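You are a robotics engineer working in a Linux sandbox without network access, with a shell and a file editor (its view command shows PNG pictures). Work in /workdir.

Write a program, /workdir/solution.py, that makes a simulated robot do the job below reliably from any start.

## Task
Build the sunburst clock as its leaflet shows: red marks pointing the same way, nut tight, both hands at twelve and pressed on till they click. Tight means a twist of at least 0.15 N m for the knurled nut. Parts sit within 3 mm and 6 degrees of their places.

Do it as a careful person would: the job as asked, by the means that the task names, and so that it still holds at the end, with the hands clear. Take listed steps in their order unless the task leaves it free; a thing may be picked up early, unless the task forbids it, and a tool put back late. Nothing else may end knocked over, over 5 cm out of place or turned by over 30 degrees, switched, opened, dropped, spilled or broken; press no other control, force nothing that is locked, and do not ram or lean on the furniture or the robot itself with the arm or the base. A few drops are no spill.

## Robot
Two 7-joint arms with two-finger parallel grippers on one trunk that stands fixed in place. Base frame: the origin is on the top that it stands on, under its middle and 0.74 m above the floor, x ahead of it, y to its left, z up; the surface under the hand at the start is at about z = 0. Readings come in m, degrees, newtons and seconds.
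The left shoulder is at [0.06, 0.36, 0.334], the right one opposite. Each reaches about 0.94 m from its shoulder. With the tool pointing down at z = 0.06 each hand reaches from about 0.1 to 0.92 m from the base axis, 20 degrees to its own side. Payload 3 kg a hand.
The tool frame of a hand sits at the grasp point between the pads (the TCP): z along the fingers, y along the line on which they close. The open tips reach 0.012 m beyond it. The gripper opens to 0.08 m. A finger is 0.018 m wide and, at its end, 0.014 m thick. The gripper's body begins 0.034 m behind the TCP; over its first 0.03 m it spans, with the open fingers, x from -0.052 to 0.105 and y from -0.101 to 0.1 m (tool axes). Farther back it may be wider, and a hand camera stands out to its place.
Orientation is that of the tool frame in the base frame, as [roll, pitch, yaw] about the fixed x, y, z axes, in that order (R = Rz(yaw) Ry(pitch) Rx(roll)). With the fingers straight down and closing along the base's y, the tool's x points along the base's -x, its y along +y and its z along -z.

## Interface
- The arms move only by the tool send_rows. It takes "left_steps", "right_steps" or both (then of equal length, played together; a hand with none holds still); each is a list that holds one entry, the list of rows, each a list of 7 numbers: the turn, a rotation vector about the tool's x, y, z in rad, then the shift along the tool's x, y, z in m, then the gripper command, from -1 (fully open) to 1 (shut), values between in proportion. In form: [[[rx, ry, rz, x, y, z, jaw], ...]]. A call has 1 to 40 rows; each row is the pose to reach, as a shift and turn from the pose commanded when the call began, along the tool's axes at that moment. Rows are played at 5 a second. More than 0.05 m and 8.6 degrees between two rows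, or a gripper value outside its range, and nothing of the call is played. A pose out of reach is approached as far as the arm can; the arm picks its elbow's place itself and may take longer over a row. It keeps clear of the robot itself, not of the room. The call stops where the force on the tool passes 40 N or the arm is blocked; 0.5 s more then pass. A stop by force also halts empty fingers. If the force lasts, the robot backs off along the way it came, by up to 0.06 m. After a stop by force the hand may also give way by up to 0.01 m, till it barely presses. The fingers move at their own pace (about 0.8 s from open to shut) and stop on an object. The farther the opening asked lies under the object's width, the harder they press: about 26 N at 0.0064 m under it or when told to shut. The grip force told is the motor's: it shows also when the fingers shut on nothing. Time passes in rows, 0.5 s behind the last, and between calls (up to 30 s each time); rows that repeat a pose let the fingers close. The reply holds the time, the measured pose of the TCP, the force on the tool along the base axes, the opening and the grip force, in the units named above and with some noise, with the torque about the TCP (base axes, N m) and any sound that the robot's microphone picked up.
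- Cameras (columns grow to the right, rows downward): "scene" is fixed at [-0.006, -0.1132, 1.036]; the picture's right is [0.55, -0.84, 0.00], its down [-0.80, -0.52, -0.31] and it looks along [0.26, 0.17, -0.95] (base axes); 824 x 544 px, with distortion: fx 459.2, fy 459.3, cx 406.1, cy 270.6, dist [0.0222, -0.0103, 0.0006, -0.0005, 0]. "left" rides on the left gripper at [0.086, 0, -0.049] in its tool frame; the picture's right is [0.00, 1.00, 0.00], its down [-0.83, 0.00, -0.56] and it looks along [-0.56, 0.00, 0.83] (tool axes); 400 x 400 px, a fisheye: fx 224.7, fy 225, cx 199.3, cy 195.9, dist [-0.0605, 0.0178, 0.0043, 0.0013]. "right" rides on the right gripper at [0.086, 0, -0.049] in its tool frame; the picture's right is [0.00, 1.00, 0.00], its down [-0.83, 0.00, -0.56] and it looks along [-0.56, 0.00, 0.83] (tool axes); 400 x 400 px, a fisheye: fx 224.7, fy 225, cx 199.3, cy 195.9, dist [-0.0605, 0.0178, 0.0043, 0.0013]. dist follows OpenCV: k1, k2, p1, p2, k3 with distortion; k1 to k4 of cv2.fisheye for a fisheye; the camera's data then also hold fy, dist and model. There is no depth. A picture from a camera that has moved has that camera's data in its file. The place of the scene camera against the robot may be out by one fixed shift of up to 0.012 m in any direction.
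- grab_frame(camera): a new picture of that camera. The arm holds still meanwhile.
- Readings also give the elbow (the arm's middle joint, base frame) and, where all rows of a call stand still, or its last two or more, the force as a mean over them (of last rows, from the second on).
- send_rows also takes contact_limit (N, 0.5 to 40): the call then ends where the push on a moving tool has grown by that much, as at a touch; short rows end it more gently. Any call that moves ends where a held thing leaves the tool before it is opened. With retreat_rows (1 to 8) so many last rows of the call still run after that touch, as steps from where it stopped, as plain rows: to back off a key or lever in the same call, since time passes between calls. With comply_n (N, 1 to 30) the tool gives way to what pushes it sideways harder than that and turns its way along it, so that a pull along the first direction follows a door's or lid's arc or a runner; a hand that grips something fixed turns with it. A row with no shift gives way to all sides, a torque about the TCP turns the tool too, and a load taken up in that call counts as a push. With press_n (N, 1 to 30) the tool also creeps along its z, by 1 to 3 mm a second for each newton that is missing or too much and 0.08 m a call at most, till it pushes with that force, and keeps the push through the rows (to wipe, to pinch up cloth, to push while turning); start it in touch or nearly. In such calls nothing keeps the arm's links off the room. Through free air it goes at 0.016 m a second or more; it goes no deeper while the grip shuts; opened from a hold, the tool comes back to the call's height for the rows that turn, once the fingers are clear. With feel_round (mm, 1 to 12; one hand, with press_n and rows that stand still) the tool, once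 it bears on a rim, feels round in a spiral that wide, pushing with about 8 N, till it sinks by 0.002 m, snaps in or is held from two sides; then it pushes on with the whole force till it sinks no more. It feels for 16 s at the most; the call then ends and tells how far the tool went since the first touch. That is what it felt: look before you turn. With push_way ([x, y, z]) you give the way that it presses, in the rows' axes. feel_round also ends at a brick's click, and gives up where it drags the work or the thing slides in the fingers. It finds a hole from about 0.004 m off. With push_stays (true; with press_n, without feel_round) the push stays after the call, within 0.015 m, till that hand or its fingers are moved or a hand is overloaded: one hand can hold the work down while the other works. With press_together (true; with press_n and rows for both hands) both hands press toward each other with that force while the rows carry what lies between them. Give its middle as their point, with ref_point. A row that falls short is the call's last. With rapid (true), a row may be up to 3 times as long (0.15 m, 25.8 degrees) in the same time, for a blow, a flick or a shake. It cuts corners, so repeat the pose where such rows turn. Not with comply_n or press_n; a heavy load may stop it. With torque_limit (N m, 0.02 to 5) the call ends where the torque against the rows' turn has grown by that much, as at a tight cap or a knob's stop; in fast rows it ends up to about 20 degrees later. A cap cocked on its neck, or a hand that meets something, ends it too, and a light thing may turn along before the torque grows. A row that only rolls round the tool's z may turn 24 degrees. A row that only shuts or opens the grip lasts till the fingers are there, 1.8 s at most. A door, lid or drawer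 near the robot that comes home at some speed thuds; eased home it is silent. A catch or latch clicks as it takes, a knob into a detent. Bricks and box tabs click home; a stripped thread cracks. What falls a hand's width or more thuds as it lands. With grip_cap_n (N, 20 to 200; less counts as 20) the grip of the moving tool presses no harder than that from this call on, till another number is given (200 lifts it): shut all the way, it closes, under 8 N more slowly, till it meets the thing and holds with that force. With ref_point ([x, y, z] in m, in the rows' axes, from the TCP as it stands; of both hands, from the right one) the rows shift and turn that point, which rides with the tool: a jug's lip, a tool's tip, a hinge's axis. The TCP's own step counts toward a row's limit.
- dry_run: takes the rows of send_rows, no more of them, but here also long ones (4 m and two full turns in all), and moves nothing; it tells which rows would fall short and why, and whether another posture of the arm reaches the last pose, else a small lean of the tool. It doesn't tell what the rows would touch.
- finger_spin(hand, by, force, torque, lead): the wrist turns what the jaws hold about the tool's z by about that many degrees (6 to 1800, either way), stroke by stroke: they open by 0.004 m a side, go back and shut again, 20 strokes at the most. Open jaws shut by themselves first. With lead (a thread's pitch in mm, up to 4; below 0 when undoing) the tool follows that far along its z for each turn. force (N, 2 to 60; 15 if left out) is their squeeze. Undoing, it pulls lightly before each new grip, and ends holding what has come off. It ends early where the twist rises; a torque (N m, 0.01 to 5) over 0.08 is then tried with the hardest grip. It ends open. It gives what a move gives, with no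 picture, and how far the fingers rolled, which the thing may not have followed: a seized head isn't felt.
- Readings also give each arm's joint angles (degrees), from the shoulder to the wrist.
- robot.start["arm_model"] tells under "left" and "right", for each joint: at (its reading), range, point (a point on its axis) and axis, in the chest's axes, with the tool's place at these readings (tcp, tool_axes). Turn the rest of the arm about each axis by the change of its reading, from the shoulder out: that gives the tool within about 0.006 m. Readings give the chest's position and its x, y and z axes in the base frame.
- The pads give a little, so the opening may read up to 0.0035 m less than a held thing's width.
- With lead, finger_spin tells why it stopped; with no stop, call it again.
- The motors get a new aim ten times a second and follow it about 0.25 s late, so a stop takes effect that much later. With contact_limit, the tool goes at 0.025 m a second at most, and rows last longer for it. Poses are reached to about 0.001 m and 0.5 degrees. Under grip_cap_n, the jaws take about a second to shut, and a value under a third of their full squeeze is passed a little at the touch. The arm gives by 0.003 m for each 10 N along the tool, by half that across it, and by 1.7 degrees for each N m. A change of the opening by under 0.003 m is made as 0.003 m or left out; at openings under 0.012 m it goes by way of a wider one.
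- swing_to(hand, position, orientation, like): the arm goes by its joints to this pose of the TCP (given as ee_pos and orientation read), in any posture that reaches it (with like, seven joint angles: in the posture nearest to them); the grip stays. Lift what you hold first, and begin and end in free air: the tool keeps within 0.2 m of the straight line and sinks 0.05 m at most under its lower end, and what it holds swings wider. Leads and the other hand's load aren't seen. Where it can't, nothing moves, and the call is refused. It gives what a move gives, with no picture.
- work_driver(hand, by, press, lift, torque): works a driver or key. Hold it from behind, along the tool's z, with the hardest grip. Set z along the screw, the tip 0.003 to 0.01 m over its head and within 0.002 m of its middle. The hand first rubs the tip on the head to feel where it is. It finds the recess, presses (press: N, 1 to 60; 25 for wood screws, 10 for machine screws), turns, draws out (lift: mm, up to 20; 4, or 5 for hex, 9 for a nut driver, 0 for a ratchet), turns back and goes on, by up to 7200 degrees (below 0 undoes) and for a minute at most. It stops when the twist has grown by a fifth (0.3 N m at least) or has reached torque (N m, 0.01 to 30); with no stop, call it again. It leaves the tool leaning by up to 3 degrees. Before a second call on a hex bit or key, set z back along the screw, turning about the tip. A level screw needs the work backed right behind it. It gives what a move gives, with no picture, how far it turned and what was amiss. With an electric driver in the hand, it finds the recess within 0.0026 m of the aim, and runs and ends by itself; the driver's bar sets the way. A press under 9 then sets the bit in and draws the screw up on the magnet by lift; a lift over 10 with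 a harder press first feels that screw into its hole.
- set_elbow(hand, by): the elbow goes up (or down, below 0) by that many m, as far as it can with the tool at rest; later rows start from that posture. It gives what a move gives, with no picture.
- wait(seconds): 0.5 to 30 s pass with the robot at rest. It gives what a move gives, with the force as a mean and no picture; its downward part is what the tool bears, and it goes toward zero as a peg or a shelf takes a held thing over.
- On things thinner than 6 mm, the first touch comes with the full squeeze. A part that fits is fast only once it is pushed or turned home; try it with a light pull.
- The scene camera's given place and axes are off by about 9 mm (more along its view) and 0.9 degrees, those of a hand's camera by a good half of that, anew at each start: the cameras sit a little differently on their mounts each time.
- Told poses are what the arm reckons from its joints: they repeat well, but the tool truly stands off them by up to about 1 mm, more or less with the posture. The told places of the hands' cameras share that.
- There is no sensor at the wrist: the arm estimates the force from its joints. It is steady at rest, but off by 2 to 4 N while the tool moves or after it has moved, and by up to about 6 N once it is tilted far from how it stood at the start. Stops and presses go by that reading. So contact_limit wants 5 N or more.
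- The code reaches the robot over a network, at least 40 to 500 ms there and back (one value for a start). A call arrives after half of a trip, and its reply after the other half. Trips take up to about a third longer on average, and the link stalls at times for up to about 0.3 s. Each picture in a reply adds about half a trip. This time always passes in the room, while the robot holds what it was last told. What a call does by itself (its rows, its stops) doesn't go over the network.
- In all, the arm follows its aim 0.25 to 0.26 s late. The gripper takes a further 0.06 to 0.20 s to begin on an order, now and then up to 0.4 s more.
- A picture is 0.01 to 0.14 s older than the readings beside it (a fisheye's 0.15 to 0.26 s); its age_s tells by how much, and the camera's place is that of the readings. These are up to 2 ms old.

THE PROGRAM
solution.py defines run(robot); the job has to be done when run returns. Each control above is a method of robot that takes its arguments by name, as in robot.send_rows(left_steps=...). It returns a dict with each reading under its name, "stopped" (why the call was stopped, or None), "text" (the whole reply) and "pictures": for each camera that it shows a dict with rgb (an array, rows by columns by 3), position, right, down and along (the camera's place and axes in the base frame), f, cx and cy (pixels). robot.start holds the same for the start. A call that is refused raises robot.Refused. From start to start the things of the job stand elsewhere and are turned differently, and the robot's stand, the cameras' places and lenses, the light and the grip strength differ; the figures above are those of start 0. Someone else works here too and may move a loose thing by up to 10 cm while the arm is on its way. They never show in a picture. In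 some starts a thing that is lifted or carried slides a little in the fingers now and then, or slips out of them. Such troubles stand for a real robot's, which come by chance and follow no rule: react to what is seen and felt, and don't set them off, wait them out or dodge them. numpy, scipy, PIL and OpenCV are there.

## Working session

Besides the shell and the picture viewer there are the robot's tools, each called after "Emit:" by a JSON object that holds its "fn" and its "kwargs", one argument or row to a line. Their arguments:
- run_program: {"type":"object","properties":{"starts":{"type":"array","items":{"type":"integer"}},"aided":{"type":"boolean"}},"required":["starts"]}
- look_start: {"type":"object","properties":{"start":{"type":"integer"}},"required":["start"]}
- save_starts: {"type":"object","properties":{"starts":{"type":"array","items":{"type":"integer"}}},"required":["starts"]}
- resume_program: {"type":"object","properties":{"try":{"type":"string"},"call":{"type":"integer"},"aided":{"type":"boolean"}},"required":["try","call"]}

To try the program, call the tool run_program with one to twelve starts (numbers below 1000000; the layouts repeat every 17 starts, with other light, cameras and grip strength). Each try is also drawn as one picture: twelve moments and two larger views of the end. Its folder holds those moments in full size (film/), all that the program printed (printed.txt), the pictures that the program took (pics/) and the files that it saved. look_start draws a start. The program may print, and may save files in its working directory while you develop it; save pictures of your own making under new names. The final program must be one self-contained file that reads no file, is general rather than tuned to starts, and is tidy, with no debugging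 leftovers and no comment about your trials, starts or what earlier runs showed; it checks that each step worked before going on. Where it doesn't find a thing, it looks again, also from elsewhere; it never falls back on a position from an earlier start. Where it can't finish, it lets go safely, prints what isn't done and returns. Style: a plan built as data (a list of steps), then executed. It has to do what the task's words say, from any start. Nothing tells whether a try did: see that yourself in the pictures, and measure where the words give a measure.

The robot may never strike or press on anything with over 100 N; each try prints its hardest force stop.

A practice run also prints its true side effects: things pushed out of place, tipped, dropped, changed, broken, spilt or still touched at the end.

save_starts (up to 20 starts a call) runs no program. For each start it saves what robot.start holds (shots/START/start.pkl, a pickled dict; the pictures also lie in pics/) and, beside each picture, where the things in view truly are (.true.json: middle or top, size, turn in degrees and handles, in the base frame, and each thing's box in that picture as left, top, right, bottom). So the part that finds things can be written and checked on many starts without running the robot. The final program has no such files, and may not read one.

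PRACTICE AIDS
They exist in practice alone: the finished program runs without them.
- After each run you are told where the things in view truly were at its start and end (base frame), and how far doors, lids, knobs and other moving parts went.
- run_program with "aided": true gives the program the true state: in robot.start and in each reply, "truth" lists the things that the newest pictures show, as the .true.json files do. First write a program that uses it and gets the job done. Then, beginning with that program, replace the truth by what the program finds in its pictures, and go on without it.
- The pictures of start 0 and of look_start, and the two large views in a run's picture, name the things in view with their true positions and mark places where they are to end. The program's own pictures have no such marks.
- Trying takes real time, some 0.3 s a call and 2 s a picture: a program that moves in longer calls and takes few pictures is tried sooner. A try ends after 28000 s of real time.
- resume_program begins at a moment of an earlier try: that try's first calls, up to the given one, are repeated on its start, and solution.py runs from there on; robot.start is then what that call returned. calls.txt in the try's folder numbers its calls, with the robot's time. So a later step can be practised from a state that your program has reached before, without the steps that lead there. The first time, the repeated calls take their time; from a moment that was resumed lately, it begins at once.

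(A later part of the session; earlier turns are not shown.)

Emit:
{"fn": "run_program", "kwargs": {
  "starts": [56,52,61,49,73,62]
}}

```text
start 56: the program ran to its end; ended at 1257 s after 711 calls; force stops 2, the hardest at 40 N; side effects: none; picture: runs/059_start56/film.png
truly, at the start (base frame, m): clock back middle [0.304, 0.062, 0.028], turned -107.0 degrees; long brown ray middle [0.205, 0.352, 0.014], turned 80.0 degrees; long brown ray middle [0.298, 0.339, 0.014], turned 82.0 degrees; long brown ray middle [0.39, 0.326, 0.014], turned 84.0 degrees; short teal ray middle [0.249, 0.332, 0.014], turned 80.0 degrees; short teal ray middle [0.342, 0.319, 0.014], turned 82.0 degrees; short teal ray middle [0.435, 0.306, 0.014], turned 84.0 degrees; clock dial middle [0.444, -0.258, 0.007], turned -133.0 degrees; knurled nut middle [0.312, -0.175, 0.005], turned -1.0 degrees; short hour hand middle [0.307, -0.236, 0.005], turned 68.0 degrees; long minute hand middle [0.235, -0.258, 0.005], turned -110.0 degrees; clock leaflet middle [0.66, 0.082, 0.133], turned -91.0 degrees; star middle [0.29, 0.5, 0.035], turned -90.0 degrees; medium tree tier middle [0.445, 0.635, 0.031], turned -108.0 degrees; yellow peg light middle [0.309, 0.547, 0.025], turned -150.0 degrees; yellow peg light middle [0.309, 0.583, 0.025], turned 170.0 degrees
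truly, at the end (base frame, m): clock back middle [0.305, 0.063, 0.028], turned -106.0 degrees; long brown ray middle [0.273, 0.157, 0.022], turned 104.0 degrees; long brown ray middle [0.227, 0.002, 0.022], turned -136.0 degrees; long brown ray middle [0.385, 0.04, 0.022], turned -17.0 degrees; short teal ray middle [0.219, 0.089, 0.022], turned 164.0 degrees; short teal ray middle [0.314, -0.011, 0.022], turned -76.0 degrees; short teal ray middle [0.353, 0.121, 0.022], turned 44.0 degrees; clock dial middle [0.295, 0.067, 0.032], turned -107.0 degrees; knurled nut middle [0.295, 0.066, 0.033], turned -56.0 degrees; short hour hand middle [0.309, 0.062, 0.044], turned -106.0 degrees; long minute hand middle [0.316, 0.06, 0.053], turned -107.0 degrees; yellow peg light middle [0.309, 0.547, 0.025], turned -150.0 degrees; medium tree tier middle [0.445, 0.635, 0.031], turned -108.0 degrees; red peg light middle [0.271, 0.547, 0.025], turned -150.0 degrees; star middle [0.29, 0.5, 0.035], turned -90.0 degrees; peg block middle [0.29, 0.575, 0.008], turned -90.0 degrees
long brown ray at 8: the rays' rest does not slide
done 1983 s

start 52: the program ran to its end; ended at 979 s after 639 calls; force stops 1, the hardest at 40 N; side effects: none; picture: runs/059_start52/film.png
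truly, at the start (base frame, m): clock back middle [0.351, 0.135, 0.028], turned -98.0 degrees; long brown ray middle [0.247, 0.404, 0.014], turned 97.0 degrees; long brown ray middle [0.339, 0.419, 0.014], turned 99.0 degrees; long brown ray middle [0.431, 0.434, 0.014], turned 101.0 degrees; short teal ray middle [0.295, 0.398, 0.014], turned 97.0 degrees; short teal ray middle [0.388, 0.413, 0.014], turned 99.0 degrees; short teal ray middle [0.48, 0.428, 0.014], turned 101.0 degrees; clock dial middle [0.409, -0.141, 0.007], turned -68.0 degrees; knurled nut middle [0.284, -0.172, 0.005], turned -100.0 degrees; short hour hand middle [0.234, -0.076, 0.005], turned 9.0 degrees; long minute hand middle [0.079, -0.2, 0.005], turned 18.0 degrees; clock leaflet middle [0.615, 0.105, 0.133], turned -90.0 degrees; star middle [0.24, 0.55, 0.035], turned -90.0 degrees; yellow peg light middle [0.259, 0.597, 0.025], turned -150.0 degrees; ray rest middle [0.361, 0.413, 0.005], turned -81.0 degrees; red peg light middle [0.221, 0.597, 0.025], turned -150.0 degrees
truly, at the end (base frame, m): clock back middle [0.356, 0.137, 0.028], turned -98.0 degrees; long brown ray middle [0.311, 0.226, 0.022], turned 112.0 degrees; long brown ray middle [0.288, 0.065, 0.022], turned -129.0 degrees; long brown ray middle [0.439, 0.125, 0.022], turned -9.0 degrees; short teal ray middle [0.395, 0.201, 0.022], turned 52.0 degrees; short teal ray middle [0.376, 0.065, 0.022], turned -68.0 degrees; short teal ray middle [0.267, 0.15, 0.022], turned 172.0 degrees; clock dial middle [0.346, 0.139, 0.032], turned -99.0 degrees; knurled nut middle [0.345, 0.138, 0.033], turned -144.0 degrees; short hour hand middle [0.359, 0.137, 0.044], turned -97.0 degrees; long minute hand middle [0.367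, 0.135, 0.053], turned -98.0 degrees; yellow peg light middle [0.259, 0.669, 0.025], turned 130.0 degrees; yellow peg light middle [0.259, 0.705, 0.025], turned 90.0 degrees; yellow peg light middle [0.259, 0.633, 0.025], turned 170.0 degrees; medium tree tier middle [0.395, 0.685, 0.031], turned -108.0 degrees; red peg light middle [0.221, 0.669, 0.025], turned 130.0 degrees
long brown ray at 8: the rays' rest does not slide
done 1665 s

start 61: the program ran to its end; ended at 916 s after 586 calls; force stops 0; side effects: none; picture: runs/059_start61/film.png
truly, at the start (base frame, m): clock back middle [0.365, 0.099, 0.028], turned -97.0 degrees; long brown ray middle [0.241, 0.352, 0.014], turned 98.0 degrees; long brown ray middle [0.333, 0.368, 0.014], turned 100.0 degrees; long brown ray middle [0.426, 0.384, 0.014], turned 102.0 degrees; short teal ray middle [0.289, 0.346, 0.014], turned 98.0 degrees; short teal ray middle [0.382, 0.362, 0.014], turned 100.0 degrees; short teal ray middle [0.475, 0.378, 0.014], turned 102.0 degrees; clock dial middle [0.464, -0.195, 0.007], turned 10.0 degrees; knurled nut middle [0.222, -0.174, 0.005], turned 146.0 degrees; short hour hand middle [0.253, -0.085, 0.005], turned 70.0 degrees; long minute hand middle [0.236, -0.332, 0.005], turned 126.0 degrees; clock leaflet middle [0.674, 0.04, 0.133], turned -90.0 degrees; medium tree tier middle [0.445, 0.635, 0.031], turned -108.0 degrees; ray rest middle [0.356, 0.363, 0.005], turned -80.0 degrees; star middle [0.29, 0.5, 0.035], turned -90.0 degrees; yellow peg light middle [0.309, 0.547, 0.025], turned -150.0 degrees
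truly, at the end (base frame, m): clock back middle [0.366, 0.099, 0.028], turned -96.0 degrees; long brown ray middle [0.317, 0.186, 0.022], turned 114.0 degrees; long brown ray middle [0.3, 0.024, 0.022], turned -126.0 degrees; long brown ray middle [0.448, 0.091, 0.022], turned -6.0 degrees; short teal ray middle [0.402, 0.165, 0.022], turned 54.0 degrees; short teal ray middle [0.276, 0.108, 0.022], turned 174.0 degrees; short teal ray middle [0.388, 0.027, 0.022], turned -66.0 degrees; clock dial middle [0.355, 0.1, 0.032], turned -97.0 degrees; knurled nut middle [0.355, 0.1, 0.033], turned 106.0 degrees; short hour hand middle [0.369, 0.099, 0.044], turned -97.0 degrees; long minute hand middle [0.377, 0.098, 0.053], turned -96.0 degrees; yellow peg light middle [0.309, 0.583, 0.025], turned 170.0 degrees; red peg light middle [0.271, 0.583, 0.025], turned 170.0 degrees; yellow peg light middle [0.309, 0.547, 0.025], turned -150.0 degrees; medium tree tier middle [0.445, 0.635, 0.031], turned -108.0 degrees; red peg light middle [0.271, 0.547, 0.025], turned -150.0 degrees
done 1605 s

start 49: the program ran to its end; ended at 882 s after 588 calls; force stops 0; side effects: none; picture: runs/059_start49/film.png
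truly, at the start (base frame, m): clock back middle [0.33, 0.055, 0.028], turned 174.0 degrees; long brown ray middle [0.285, 0.327, 0.014], turned 98.0 degrees; long brown ray middle [0.378, 0.34, 0.014], turned 100.0 degrees; short teal ray middle [0.241, 0.307, 0.014], turned 96.0 degrees; short teal ray middle [0.334, 0.32, 0.014], turned 98.0 degrees; short teal ray middle [0.427, 0.333, 0.014], turned 100.0 degrees; clock dial middle [0.425, -0.268, 0.007], turned -25.0 degrees; knurled nut middle [0.301, -0.209, 0.005], turned 67.0 degrees; short hour hand middle [0.314, -0.276, 0.005], turned -144.0 degrees; long minute hand middle [0.255, -0.335, 0.005], turned 35.0 degrees; clock leaflet middle [0.619, -0.051, 0.133], turned -90.0 degrees; medium tree tier middle [0.395, 0.585, 0.031], turned -108.0 degrees; tree leaflet middle [0.624, 0.73, 0.133], turned -90.0 degrees; yellow peg light middle [0.259, 0.497, 0.025], turned -150.0 degrees; star middle [0.24, 0.45, 0.035], turned -90.0 degrees; yellow peg light middle [0.259, 0.533, 0.025], turned 170.0 degrees
truly, at the end (base frame, m): clock back middle [0.332, 0.057, 0.028], turned 173.0 degrees; long brown ray middle [0.419, 0.104, 0.022], turned 23.0 degrees; long brown ray middle [0.258, 0.123, 0.022], turned 143.0 degrees; long brown ray middle [0.322, -0.026, 0.022], turned -97.0 degrees; short teal ray middle [0.396, 0.02, 0.022], turned -37.0 degrees; short teal ray middle [0.342, 0.146, 0.022], turned 83.0 degrees; short teal ray middle [0.26, 0.036, 0.022], turned -157.0 degrees; clock dial middle [0.332, 0.067, 0.032], turned 173.0 degrees; knurled nut middle [0.333, 0.068, 0.033], turned -57.0 degrees; short hour hand middle [0.331, 0.054, 0.044], turned 173.0 degrees; long minute hand middle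 [0.33, 0.046, 0.053], turned 174.0 degrees; yellow peg light middle [0.259, 0.605, 0.025], turned 90.0 degrees; tree base middle [0.285, 0.75, 0.026], turned -90.0 degrees; red peg light middle [0.221, 0.605, 0.025], turned 90.0 degrees; yellow peg light middle [0.259, 0.569, 0.025], turned 130.0 degrees; medium tree tier middle [0.395, 0.585, 0.031], turned -108.0 degrees
done 1533 s

start 73: the program ran to its end; ended at 950 s after 589 calls; force stops 0; side effects: none; picture: runs/059_start73/film.png
truly, at the start (base frame, m): clock back middle [0.304, 0.062, 0.028], turned -107.0 degrees; long brown ray middle [0.205, 0.352, 0.014], turned 80.0 degrees; long brown ray middle [0.298, 0.339, 0.014], turned 82.0 degrees; long brown ray middle [0.39, 0.326, 0.014], turned 84.0 degrees; short teal ray middle [0.249, 0.332, 0.014], turned 80.0 degrees; short teal ray middle [0.342, 0.319, 0.014], turned 82.0 degrees; short teal ray middle [0.435, 0.306, 0.014], turned 84.0 degrees; clock dial middle [0.444, -0.258, 0.007], turned -133.0 degrees; knurled nut middle [0.312, -0.175, 0.005], turned -1.0 degrees; short hour hand middle [0.307, -0.236, 0.005], turned 68.0 degrees; long minute hand middle [0.235, -0.258, 0.005], turned -110.0 degrees; clock leaflet middle [0.66, 0.081, 0.133], turned -91.0 degrees; star middle [0.29, 0.5, 0.035], turned -90.0 degrees; medium tree tier middle [0.445, 0.635, 0.031], turned -108.0 degrees; yellow peg light middle [0.309, 0.547, 0.025], turned -150.0 degrees; yellow peg light middle [0.309, 0.583, 0.025], turned 170.0 degrees
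truly, at the end (base frame, m): clock back middle [0.304, 0.062, 0.028], turned -108.0 degrees; long brown ray middle [0.276, 0.157, 0.022], turned 102.0 degrees; long brown ray middle [0.225, 0.002, 0.022], turned -138.0 degrees; long brown ray middle [0.384, 0.036, 0.022], turned -18.0 degrees; short teal ray middle [0.219, 0.09, 0.022], turned 162.0 degrees; short teal ray middle [0.311, -0.013, 0.022], turned -78.0 degrees; short teal ray middle [0.355, 0.118, 0.022], turned 42.0 degrees; clock dial middle [0.295, 0.065, 0.032], turned -108.0 degrees; knurled nut middle [0.295, 0.065, 0.033], turned -55.0 degrees; short hour hand middle [0.308, 0.061, 0.044], turned -108.0 degrees; long minute hand middle [0.315, 0.059, 0.053], turned -108.0 degrees; yellow peg light middle [0.309, 0.655, 0.025], turned 90.0 degrees; red peg light middle [0.271, 0.655, 0.025], turned 90.0 degrees; yellow peg light middle [0.309, 0.619, 0.025], turned 130.0 degrees; red peg light middle [0.271, 0.619, 0.025], turned 130.0 degrees; yellow peg light middle [0.309, 0.583, 0.025], turned 170.0 degrees
long brown ray at 8: the rays' rest does not slide
done 1575 s

start 62: the program ran to its end; ended at 982 s after 638 calls; force stops 1, the hardest at 40 N; side effects: none; picture: runs/059_start62/film.png
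truly, at the start (base frame, m): clock back middle [0.312, 0.036, 0.028], turned -174.0 degrees; long brown ray middle [0.304, 0.265, 0.014], turned 102.0 degrees; long brown ray middle [0.395, 0.289, 0.014], turned 104.0 degrees; long brown ray middle [0.485, 0.312, 0.014], turned 106.0 degrees; short teal ray middle [0.353, 0.263, 0.014], turned 102.0 degrees; short teal ray middle [0.444, 0.287, 0.014], turned 104.0 degrees; short teal ray middle [0.535, 0.31, 0.014], turned 106.0 degrees; clock dial middle [0.383, -0.248, 0.007], turned -18.0 degrees; knurled nut middle [0.099, -0.117, 0.005], turned -45.0 degrees; short hour hand middle [0.165, -0.274, 0.005], turned 170.0 degrees; long minute hand middle [0.16, -0.194, 0.005], turned -39.0 degrees; clock leaflet middle [0.619, -0.035, 0.133], turned -90.0 degrees; ray rest middle [0.417, 0.285, 0.005], turned -76.0 degrees; medium tree tier middle [0.395, 0.585, 0.031], turned -108.0 degrees; star middle [0.24, 0.45, 0.035], turned -90.0 degrees; yellow peg light middle [0.259, 0.497, 0.025], turned -150.0 degrees
truly, at the end (base frame, m): clock back middle [0.311, 0.032, 0.028], turned -174.0 degrees; long brown ray middle [0.225, 0.081, 0.022], turned 156.0 degrees; long brown ray middle [0.385, 0.098, 0.022], turned 36.0 degrees; long brown ray middle [0.32, -0.05, 0.022], turned -84.0 degrees; short teal ray middle [0.246, -0.004, 0.022], turned -144.0 degrees; short teal ray middle [0.302, 0.122, 0.022], turned 96.0 degrees; short teal ray middle [0.383, 0.01, 0.022], turned -24.0 degrees; clock dial middle [0.31, 0.043, 0.032], turned -175.0 degrees; knurled nut middle [0.31, 0.043, 0.033], turned -156.0 degrees; short hour hand middle [0.311, 0.029, 0.044], turned -174.0 degrees; long minute hand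 middle [0.312, 0.021, 0.053], turned -174.0 degrees; yellow peg light middle [0.259, 0.605, 0.025], turned 90.0 degrees; tree base middle [0.285, 0.75, 0.026], turned -90.0 degrees; yellow peg light middle [0.259, 0.569, 0.025], turned 130.0 degrees; red peg light middle [0.221, 0.605, 0.025], turned 90.0 degrees; medium tree tier middle [0.395, 0.585, 0.031], turned -108.0 degrees
done 1792 s
```

```bash
cd /workdir; ls; ls src; wc -l src/*.py; cat solution.py; grep -n "slide\|stop" runs/059_start56/log.txt | head -80
```

```text
__pycache__
clock.py
dev
pics
runs
shots
solution.py
src
start0
a_geom.py
b_shapes.py
c_view.py
d_kin.py
e_arm.py
f_bench.py
g_grip.py
h_job.py
i_plan.py
   81 src/a_geom.py
  176 src/b_shapes.py
  250 src/c_view.py
  299 src/d_kin.py
  170 src/e_arm.py
  309 src/f_bench.py
  348 src/g_grip.py
  388 src/h_job.py
   33 src/i_plan.py
 2054 total
import sys; sys.path[:0]=['/workdir','/workdir/dev']; import spy
def run(robot): spy.run(robot)
67: #108 lower l {'contact_limit': 6.0} z=41.4 F=[-0.1, -0.9, 1.3] T=0.13 gap=0.0253/31.7 ['stopped in row 4 (left hand): the force on the tool changed by as much as was asked; the commanded pose now li']
74: #116 lower l {'contact_limit': 6.0} z=41.2 F=[-0.2, -1.8, 1.7] T=0.2 gap=0.0253/31.8 ['stopped in row 6 (left hand): the force on the tool changed by as much as was asked; the commanded pose now li']
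99: #132 slide_rest l {'contact_limit': 8.0} z=35.3 F=[-0.2, -0.6, -0.4] T=0.13 gap=0.0352/0.1 
101: #135 slide_rest l {'contact_limit': 10.0} z=15.2 F=[-0.9, 0.0, -0.3] T=0.04 gap=0.0092/32.2 ['stopped in row 22 (left hand): the force on the tool changed by as much as was asked; the commanded pose now l']
139: #198 lower l {'contact_limit': 6.0} z=40.9 F=[0.2, 0.8, 3.1] T=-0.06 gap=0.0255/32.0 ['stopped in row 6 (left hand): the force on the tool changed by as much as was asked; the commanded pose now li']
146: #211 lower l {'contact_limit': 6.0} z=40.7 F=[-0.6, -0.3, 1.2] T=0.1 gap=0.0255/31.9 ['stopped in row 5 (left hand): the force on the tool changed by as much as was asked; the commanded pose now li']
192: #263 slide_rest l {'contact_limit': 8.0} z=35.9 F=[0.0, -1.1, 0.9] T=0.07 gap=0.0355/0.1 
194: #266 slide_rest l {'contact_limit': 10.0} z=15.9 F=[0.6, -0.1, 1.1] T=0.17 gap=0.0092/31.6 
209: #296 lower l {'contact_limit': 6.0} z=41.4 F=[0.3, -0.6, 2.0] T=0.25 gap=0.0253/31.9 ['stopped in row 5 (left hand): the force on the tool changed by as much as was asked; the commanded pose now li']
216: #309 lower l {'contact_limit': 6.0} z=41.2 F=[0.0, -0.2, 0.4] T=0.07 gap=0.0253/32.5 ['stopped in row 6 (left hand): the force on the tool changed by as much as was asked; the commanded pose now li']
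243: #354 lower r {'contact_limit': 6.0} z=44.1 F=[0.0, -0.6, 0.3] T=-0.02 gap=0.0048/32.1 ['stopped in row 33 (right hand): the force on the tool changed by as much as was asked; the commanded pose now ']
257: #368 feel_height r {'contact_limit': 6.0} z=12.1 F=[0.5, 0.5, 0.1] T=0.07 gap=0.0367/0.0 ['stopped in row 8 (right hand): the force on the tool passed its limit at 40 N (the readings are from after the']
267: #383 lower r {'contact_limit': 6.0} z=50.7 F=[0.6, 0.2, 2.1] T=0.06 gap=0.0241/32.1 ['stopped in row 23 (right hand): the force on the tool changed by as much as was asked; the commanded pose now ']
393: #545 lower l {'contact_limit': 6.0} z=70.3 F=[0.5, -0.7, 0.4] T=0.01 gap=0.0111/31.7 ['stopped in row 5 (left hand): the force on the tool changed by as much as was asked; the commanded pose now li']
400: #557 lower l {'contact_limit': 6.0} z=69.4 F=[-1.3, 0.1, 2.4] T=0.11 gap=0.0111/31.7 ['stopped in row 4 (left hand): the force on the tool changed by as much as was asked; the commanded pose now li']
407: #564 lower l {'contact_limit': 6.0} z=68.6 F=[-0.4, 0.8, 1.6] T=0.06 gap=0.0111/32.0 ['stopped in row 6 (left hand): the force on the tool changed by as much as was asked; the commanded pose now li']
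414: #572 lower l {'contact_limit': 6.0} z=61.3 F=[-0.8, -0.5, 1.9] T=0.09 gap=0.0111/32.1 ['stopped in row 5 (left hand): the force on the tool changed by as much as was asked; the commanded pose now li']
453: #590 click_home l {'press_n': 18} z=60.5 F=[-0.3, 0.0, 1.1] T=0.08 gap=0.0061/0.0 ['heard: snap', 'stopped in row 3 (left hand): the force on the tool passed its limit at 40 N (the readings are from after the ']
483: #628 lower l {'contact_limit': 6.0} z=70.0 F=[-0.9, -0.7, 0.4] T=0.06 gap=0.0109/31.5 ['stopped in row 7 (left hand): the force on the tool changed by as much as was asked; the commanded pose now li']
490: #641 lower l {'contact_limit': 6.0} z=70.2 F=[-0.4, 0.4, 1.1] T=0.07 gap=0.0109/32.5 ['stopped in row 5 (left hand): the force on the tool changed by as much as was asked; the commanded pose now li']
497: #654 lower l {'contact_limit': 6.0} z=70.0 F=[-0.8, 0.3, 0.6] T=0.18 gap=0.0109/32.2 ['stopped in row 5 (left hand): the force on the tool changed by as much as was asked; the commanded pose now li']
504: #663 lower l {'contact_limit': 6.0} z=70.0 F=[-0.8, 1.1, 1.2] T=0.05 gap=0.0109/31.8 ['stopped in row 5 (left hand): the force on the tool changed by as much as was asked; the commanded pose now li']
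511: #670 lower l {'contact_limit': 6.0} z=70.0 F=[-0.4, 0.8, 1.2] T=0.02 gap=0.0109/31.7 ['stopped in row 5 (left hand): the force on the tool changed by as much as was asked; the commanded pose now li']
518: #677 lower l {'contact_limit': 6.0} z=69.7 F=[0.4, 1.7, 0.0] T=0.22 gap=0.0109/31.4 ['stopped in row 4 (left hand): the force on the tool changed by as much as was asked; the commanded pose now li']
```

```bash
cd /workdir; cat src/e_arm.py; cat dev/spy.py
```

```text
# ---------------------------------------------------------------- one arm

OPEN = 0.08
GIVE = 0.3 * MM
TOUCH = 6.0
LONGEST_SWING = np.array([50, 40, 50, 40, 90, 50, 170])
# Out of the way to the side, with the shoulder's bulges turned different ways.
PARKED = np.array([[-50.0, -25, 0, 130, 0, 75, -45], [5, -25, -55, 122, -20, 70, -45],
                   [45, -20, -95, 112, -20, 62, -45], [-100, -15, 35, 125, 9, 68, -45]])


class Arm:
    """One arm with its gripper and camera. Its poses are kept in the frame of that camera's data."""

    def __init__(self, robot, side, room):
        self.robot, self.side, self.room = robot, side, room
        self.mount = Mount()
        self.chance = np.random.default_rng(0)
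        self.offsets = []
        self.jaw = OPEN
        self.held, self.held_gap = None, 0.0
        self.clicked = False
        self.read(robot.start)

    def read(self, reply, aim=None):
        """Takes in a reply. The pose last aimed at is kept for as long as the tool follows it."""
        name = self.side + "_"
        self.reading = np.array(reply[name + "ee_pos"])
        self.tool = pose(self.reading + (np.mean(self.offsets[-8:], 0) if self.offsets else 0),
                         Rotation.from_euler("xyz", reply[name + "orientation"], degrees=True).as_matrix())
        self.aim = aim if aim is not None and self.at(aim) and not reply["stopped"] else self.tool
        self.gap = reply[name + "finger_gap"]
        self.force = np.array(reply[name + "force"])
        self.room.postures[self.side] = np.array(reply[name + "joint angles"])
        self.reply = reply
        self.clicked |= any(line.startswith("heard") and ("snap" in line or "click" in line)
                            for line in reply["text"].splitlines())
        return reply

    def at(self, goal, within=1.1 * MM):
        return norm(self.tool[:3, 3] - goal[:3, 3]) < within and angle_of(inv(self.tool) @ goal) < within / MM

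    @property
    def posture(self):
        return self.room.postures[self.side]

    def load(self):
        """Balls round the fingers and what they hold."""
        balls = [(TOOL, 0, way * (self.gap / 2 + 0.008), z, r)
                 for way in (1, -1) for z, r in ((0.002, 0.011), (-0.02, 0.016))]
        if self.held is not None:
            balls += [(TOOL, *point, 0.004) for point in carry(self.held.pose, self.held.shape.corners)]
        return np.array(balls)

    def look(self):
        self.rows([np.eye(4)])
        picture = self.robot.grab_frame(camera=self.side)["pictures"][self.side]
        view = View(picture, self.mount, self.gap, self.held)
        self.offsets.append(view.tool[:3, 3] - self.reading)
        self.tool = view.tool
        return view

    def rows(self, steps, gaps=None, **options):
        """Plays steps that are given in the tool's frame; returns why they were stopped, or None."""
        rows = [[*map(float, untwist(step)[[3, 4, 5, 0, 1, 2]]), float(np.clip(1 - 2 * gap / OPEN, -1, 1))]
                for step, gap in zip(steps, gaps or [self.jaw] * len(steps))]
        try:
            reply = self.robot.send_rows(**{self.side + "_steps": [rows]}, **options)
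        except self.robot.Refused as refusal:
            raise Setback(f"the {self.side} arm refused a move ({refusal})")
        return self.read(reply, None if "press_n" in options else self.aim @ steps[-1])["stopped"]

    def glide(self, goal, step=0.025, **options):
        """Moves the tool straight toward the goal; returns why it stopped, or None."""
        stops = between(self.aim, goal, step)
        for first in range(0, len(stops), 40):
            stopped = self.rows([inv(self.aim) @ stop for stop in stops[first:first + 40]], **options)
            if stopped:
                return stopped
        return None

    def move(self, goal, step=0.025, **options):
        """A straight move through free air."""
        for _ in range(3):
            stopped = self.glide(goal, step, **options)
            if self.at(goal):
                return
        if not self.at(goal, 2.5 * MM):
            raise Setback(f"the {self.side} arm did not get there ({stopped or 'out of reach'})")

    def centre(self, goal):
        """A short move, trimmed till the tool is closely in line with the goal."""
        self.move(goal, 0.002)
        for _ in range(6):
            if apart(self.tool, goal) > 0.3 * MM:
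                self.aim = shift(*0.6 * (self.tool - goal)[:2, 3]) @ self.aim
                self.glide(goal)

    def rise(self, by, step=0.025):
        return self.glide(shift(z=by) @ self.aim, step)

    def sink(self, goal):
        """Goes down toward the goal, and stays just clear of whatever it meets on the way."""
        if self.glide(goal, 0.7 * MM, contact_limit=TOUCH):
            self.rise(0.5 * MM)

    def withdraw(self):
        """Rises out of whatever the fingers are among."""
        lowest = (carry(self.tool, self.load()[:, 1:4])[:, 2] - self.load()[:, 4]).min()
        if lowest < TRAVEL_HEIGHT:
            self.glide(raised(self.aim, self.gap, TRAVEL_HEIGHT + 0.005 - lowest), 0.012)

    def press(self, force, steps=(np.eye(4),) * 4, **options):
        """Pushes straight down with this force while the steps are played."""
        return self.rows(steps, press_n=force, push_way=(-self.tool[2, :3]).tolist(), **options)

    def ease(self):
        """Takes back the push that is left after pressing."""
        self.rise(np.clip(self.force[2], 0, 40) * GIVE)

    def set_jaw(self, gap):
        self.jaw = gap
        self.rows([np.eye(4)] * 3)

    def route(self, goal, roundabout=False):
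        return self.room.route(self.side, goal, self.gap, self.load(), self.chance, roundabout)

    def swing(self, goal):
        """Takes the arm by its joints to a posture, on a way that keeps clear of everything."""
        if self.jaw == 0 and self.held is None:
            raise Setback(f"the {self.side} hand has not let go")
        for attempt in range(4):
            route = self.route(goal, attempt > 0)
            if route is None:
                break
            try:
                for start, end in zip([self.posture, *route], route):
                    for posture in np.linspace(start, end, 2 + int((abs(end - start) / LONGEST_SWING).max()))[1:]:
                        self.hop(posture)
                return
            except self.robot.Refused:
                continue
        raise Setback(f"the {self.side} arm found no free way")

    def hop(self, posture, halvings=3):
        """One swing; with a load, the robot may accept it only in shorter pieces."""
        tool = tool_of(self.side, posture)
        try:
            reply = self.read(self.robot.swing_to(
                hand=self.side, position=tool[:3, 3].tolist(), like=posture.tolist(),
                orientation=Rotation.from_matrix(tool[:3, :3]).as_euler("xyz", degrees=True).tolist()))
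        except self.robot.Refused:
            if not halvings:
                raise
            self.hop((self.posture + posture) / 2, halvings - 1)
            return self.hop(posture, halvings - 1)
        if reply["stopped"]:
            raise Setback(f"the {self.side} arm was stopped ({reply['stopped']})")

    def swing_to(self, tool):
        _, posture = self.room.best_posture(self.side, [tool], self.posture, self.gap, self.load())
        if posture is None:
            raise Setback(f"the {self.side} arm cannot stand there")
        self.swing(posture)

    def park(self, posture=PARKED[0]):
        if abs(self.posture - posture)[:6].max() > 12:
            self.swing(np.r_[posture[:6], np.clip(self.posture[6], -140, 50)])


"""dev instrumentation: logs fits and replies to log.txt, keeps pictures with truth, stores state per step"""
import sys,time,pickle,traceback; sys.path[:0]=['/workdir','/workdir/dev']
import clock as C, numpy as np
np.set_printoptions(precision=2,suppress=True,linewidth=200)
SC=np.array([1e3]*3+[57.3]*3)
SH={x.name:x for x in(C.BACK,C.DIAL,C.NUT,C.BROWN_RAY,C.TEAL_RAY,C.HOUR_HAND,C.MINUTE_HAND,C.LEAFLET)}
LOG=None
def log(*a):
    global LOG
    LOG=LOG or open('log.txt','w'); print(*a,file=LOG,flush=True)
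class Spy:
    def __init__(s,robot):
        s._r=robot; s.start=robot.start; s.Refused=robot.Refused; s.n=0; s.truth=robot.start.get('truth'); s.fits=[]; s.views={}; s.t=0; s.last=robot.start
    def __getattr__(s,name):
        f=getattr(s._r,name)
        def call(**kw):
            s.n+=1
            try: r=f(**kw)
            except s.Refused as e: log(f' #{s.n} {name} REFUSED {e}',kw.get('hand'),'to',np.round(kw.get('like',[0]),1).tolist(),'from',s.last.get('right_joint angles'),s.last.get('left_joint angles')); raise
            if 'left_joint angles' in r: s.last=r
            if name=='grab_frame': s.truth=r.get('truth')
            else:
                side=kw.get('hand') or ('left' if 'left_steps' in kw else 'right'); s.t=r['t']
                opt={k:v for k,v in kw.items() if k not in('hand','left_steps','right_steps','position','orientation','like','push_way')}
                extra=[l[:110] for l in r['text'].split('\n') if not l.startswith(('left','right','chest','t:','stops so far','head pan'))]
                who=sys._getframe(1)
                while who.f_code.co_name in('sink','rows','glide','move','rise','press','set_jaw','swing','hop','centre'): last=who.f_code.co_name; who=who.f_back
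                if opt or extra or r['stopped']: log(f" #{s.n} {who.f_code.co_name} {side[0]} {opt} z={r[side+'_ee_pos'][2]*1e3:.1f} F={r[side+'_force']} T={r[side+'_ft_torque'][2]} gap={r[side+'_finger_gap']}/{r[side+'_grip_force']} {extra or ''}")
            return r
        return call
def wrapm(cls,name,after):
    f=getattr(cls,name)
    def g(self,*a,**k):
        r=f(self,*a,**k); after(self,r,*a); return r
    setattr(cls,name,g)
def install(robot):
    spy=Spy(robot); fit0=C.fit; V0=C.View.__init__
    def init(self,picture,*a,**k):
        V0(self,picture,*a,**k); self.pic=picture; self.n=spy.n; self.truth=spy.truth
    C.View.__init__=init
    def fit(shape,views,guess,spread,reach=4.,covers=lambda v,w:(),carrier=None):
        t=fit0(shape,views,guess,spread,reach,covers,carrier or (lambda v:np.eye(4)))
        who=sys._getframe(1)
        while who.f_code.co_name in('fit_back','<genexpr>','<listcomp>','best_of'): who=who.f_back
        if views[0].mount.calibrated and (who.f_code.co_name not in('candidates','seen_on_clock','refit_propped') or t.quality>(.45 if who.f_code.co_name=='candidates' else .65)):
            log(f"   fit#{views[-1].n} {who.f_code.co_name} {shape.name} q={t.quality:.2f} n={sum(len(m.found) for m in t.matches)} d={C.untwist(C.inv(guess)@t.pose)*SC} at={t.pose[:3,3]*1e3}")
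            spy.fits.append(dict(who=who.f_code.co_name,shape=shape.name,held=carrier is not None,guess=guess,pose=t.pose,q=t.quality,spread=spread,reach=reach,views=[v.n for v in views],covers=[[(c.shape.name,c.pose) for c in covers(v,t.pose)] for v in views]))
        for v in views: spy.views[v.n]=dict(pic=v.pic,gap=v.gap,error=v.mount.error,truth=v.truth)
        return t
    C.fit=fit
    wrapm(C.Picker,'choose',lambda j,r,*a: log('choice',r and (r.arm.side,f'cost {r.cost:.1f} drawback {r.grip.drawback:.1f} yaw {C.heading(r.grip.tool):.0f} tilt {180-C.lean(r.grip.tool):.0f} x {r.grip.tool[0,3]*1e3:.0f} open {r.grip.opening*1e3:.0f} parked {r.parked[0]}',r.posture.round(),r.thing.pose[:3,3]*1e3)))
    wrapm(C.Job,'wring',lambda j,r,*a: log('   wring',round(r,3)))
    wrapm(C.Job,'choose_ball',lambda j,r,*a: log('ball',r.arm.side,round(r.cost,1),round(180-C.lean(r.grip.tool)),r.posture.round()))
    wrapm(C.Job,'height_over',lambda j,r,arm,place: log('   offset',C.untwist(C.inv(j.back@place)@arm.tool@arm.held.pose)*SC))
    wrapm(C.Job,'seen_on_clock',lambda j,r,part,view: log('   on clock',part.shape.name,None if r is None else round(C.heading(r),1),[(t['name'][:9],t['centre'],t['yaw'],t['tilt']) for t in spy.truth or [] if part.shape in C.HANDS and ('hand' in t['name'] or 'back' in t['name'])]))
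    wrapm(C.Job,'nut_height',lambda j,r,*a: log('   nut height',round(r*1e3,2),[(t['yaw'],t['foot_top_z'][0]) for t in spy.truth or [] if t['name'] in('knurled nut','clock back')]))
    spy.save=lambda: pickle.dump(dict(fits=spy.fits,views=spy.views),open('fits.pkl','wb'))
    return spy
def restore(job,path):
    s=pickle.load(open(path,'rb'))
    job.set_back(s['back']); job.loose=[C.Thing(SH[n],p) for n,p in s['loose']]; job.mounted=[C.Thing(SH[n],p) for n,p in s['mounted']]
    job.room.leaflet=s['leaflet']; job.room.clutter=s['clutter']; job.kit_places=s.get('kit',[t.pose[:2,3] for t in job.loose]); job.ray_places=s.get('rays',[])
    if 'rest' in s: job.rest,job.rest_home=s['rest']
    else: job.rest=job.rest_home=C.level(np.median(job.ray_places,0),0.); job.ray_places=[C.inv(job.rest)@p for p in job.ray_places]
    for k,a in job.arms.items(): a.mount.error,a.offsets,a.jaw=s['err'][k]; a.mount.calibrated=True; a.read(a.reply)
def store(job,spy,path='state.pkl'):
    pickle.dump(dict(back=job.back,loose=[(t.shape.name,t.pose) for t in job.loose],mounted=[(t.shape.name,t.pose) for t in job.mounted],leaflet=job.room.leaflet,clutter=job.room.clutter,kit=job.kit_places,rays=job.ray_places,rest=(job.rest,job.rest_home),err={s:(a.mount.error,a.offsets,a.jaw) for s,a in job.arms.items()},n=spy.n),open(path,'wb'))
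def run(robot,state=None,first=0,last=99,prepare=None):
    spy=install(robot); job=C.Job(spy); t0=time.time()
    try:
        if state: restore(job,state)
        if prepare: prepare(job)
        for k,step in list(enumerate(C.PLAN))[first:last+1]:
            log(f'== {k} {step.name} call {spy.n} t={spy.t} real={time.time()-t0:.0f}')
            if not job.carry_out(step): print('GAVE UP at',step.name); job.carry_out(C.STAND_CLEAR); break
            store(job,spy,f'state{k}.pkl')
        else: print('done',round(time.time()-t0),'s')
    except Exception: traceback.print_exc(file=sys.stdout)
    log(f'== end call {spy.n} t={spy.t} real={time.time()-t0:.0f}'); spy.save()
```

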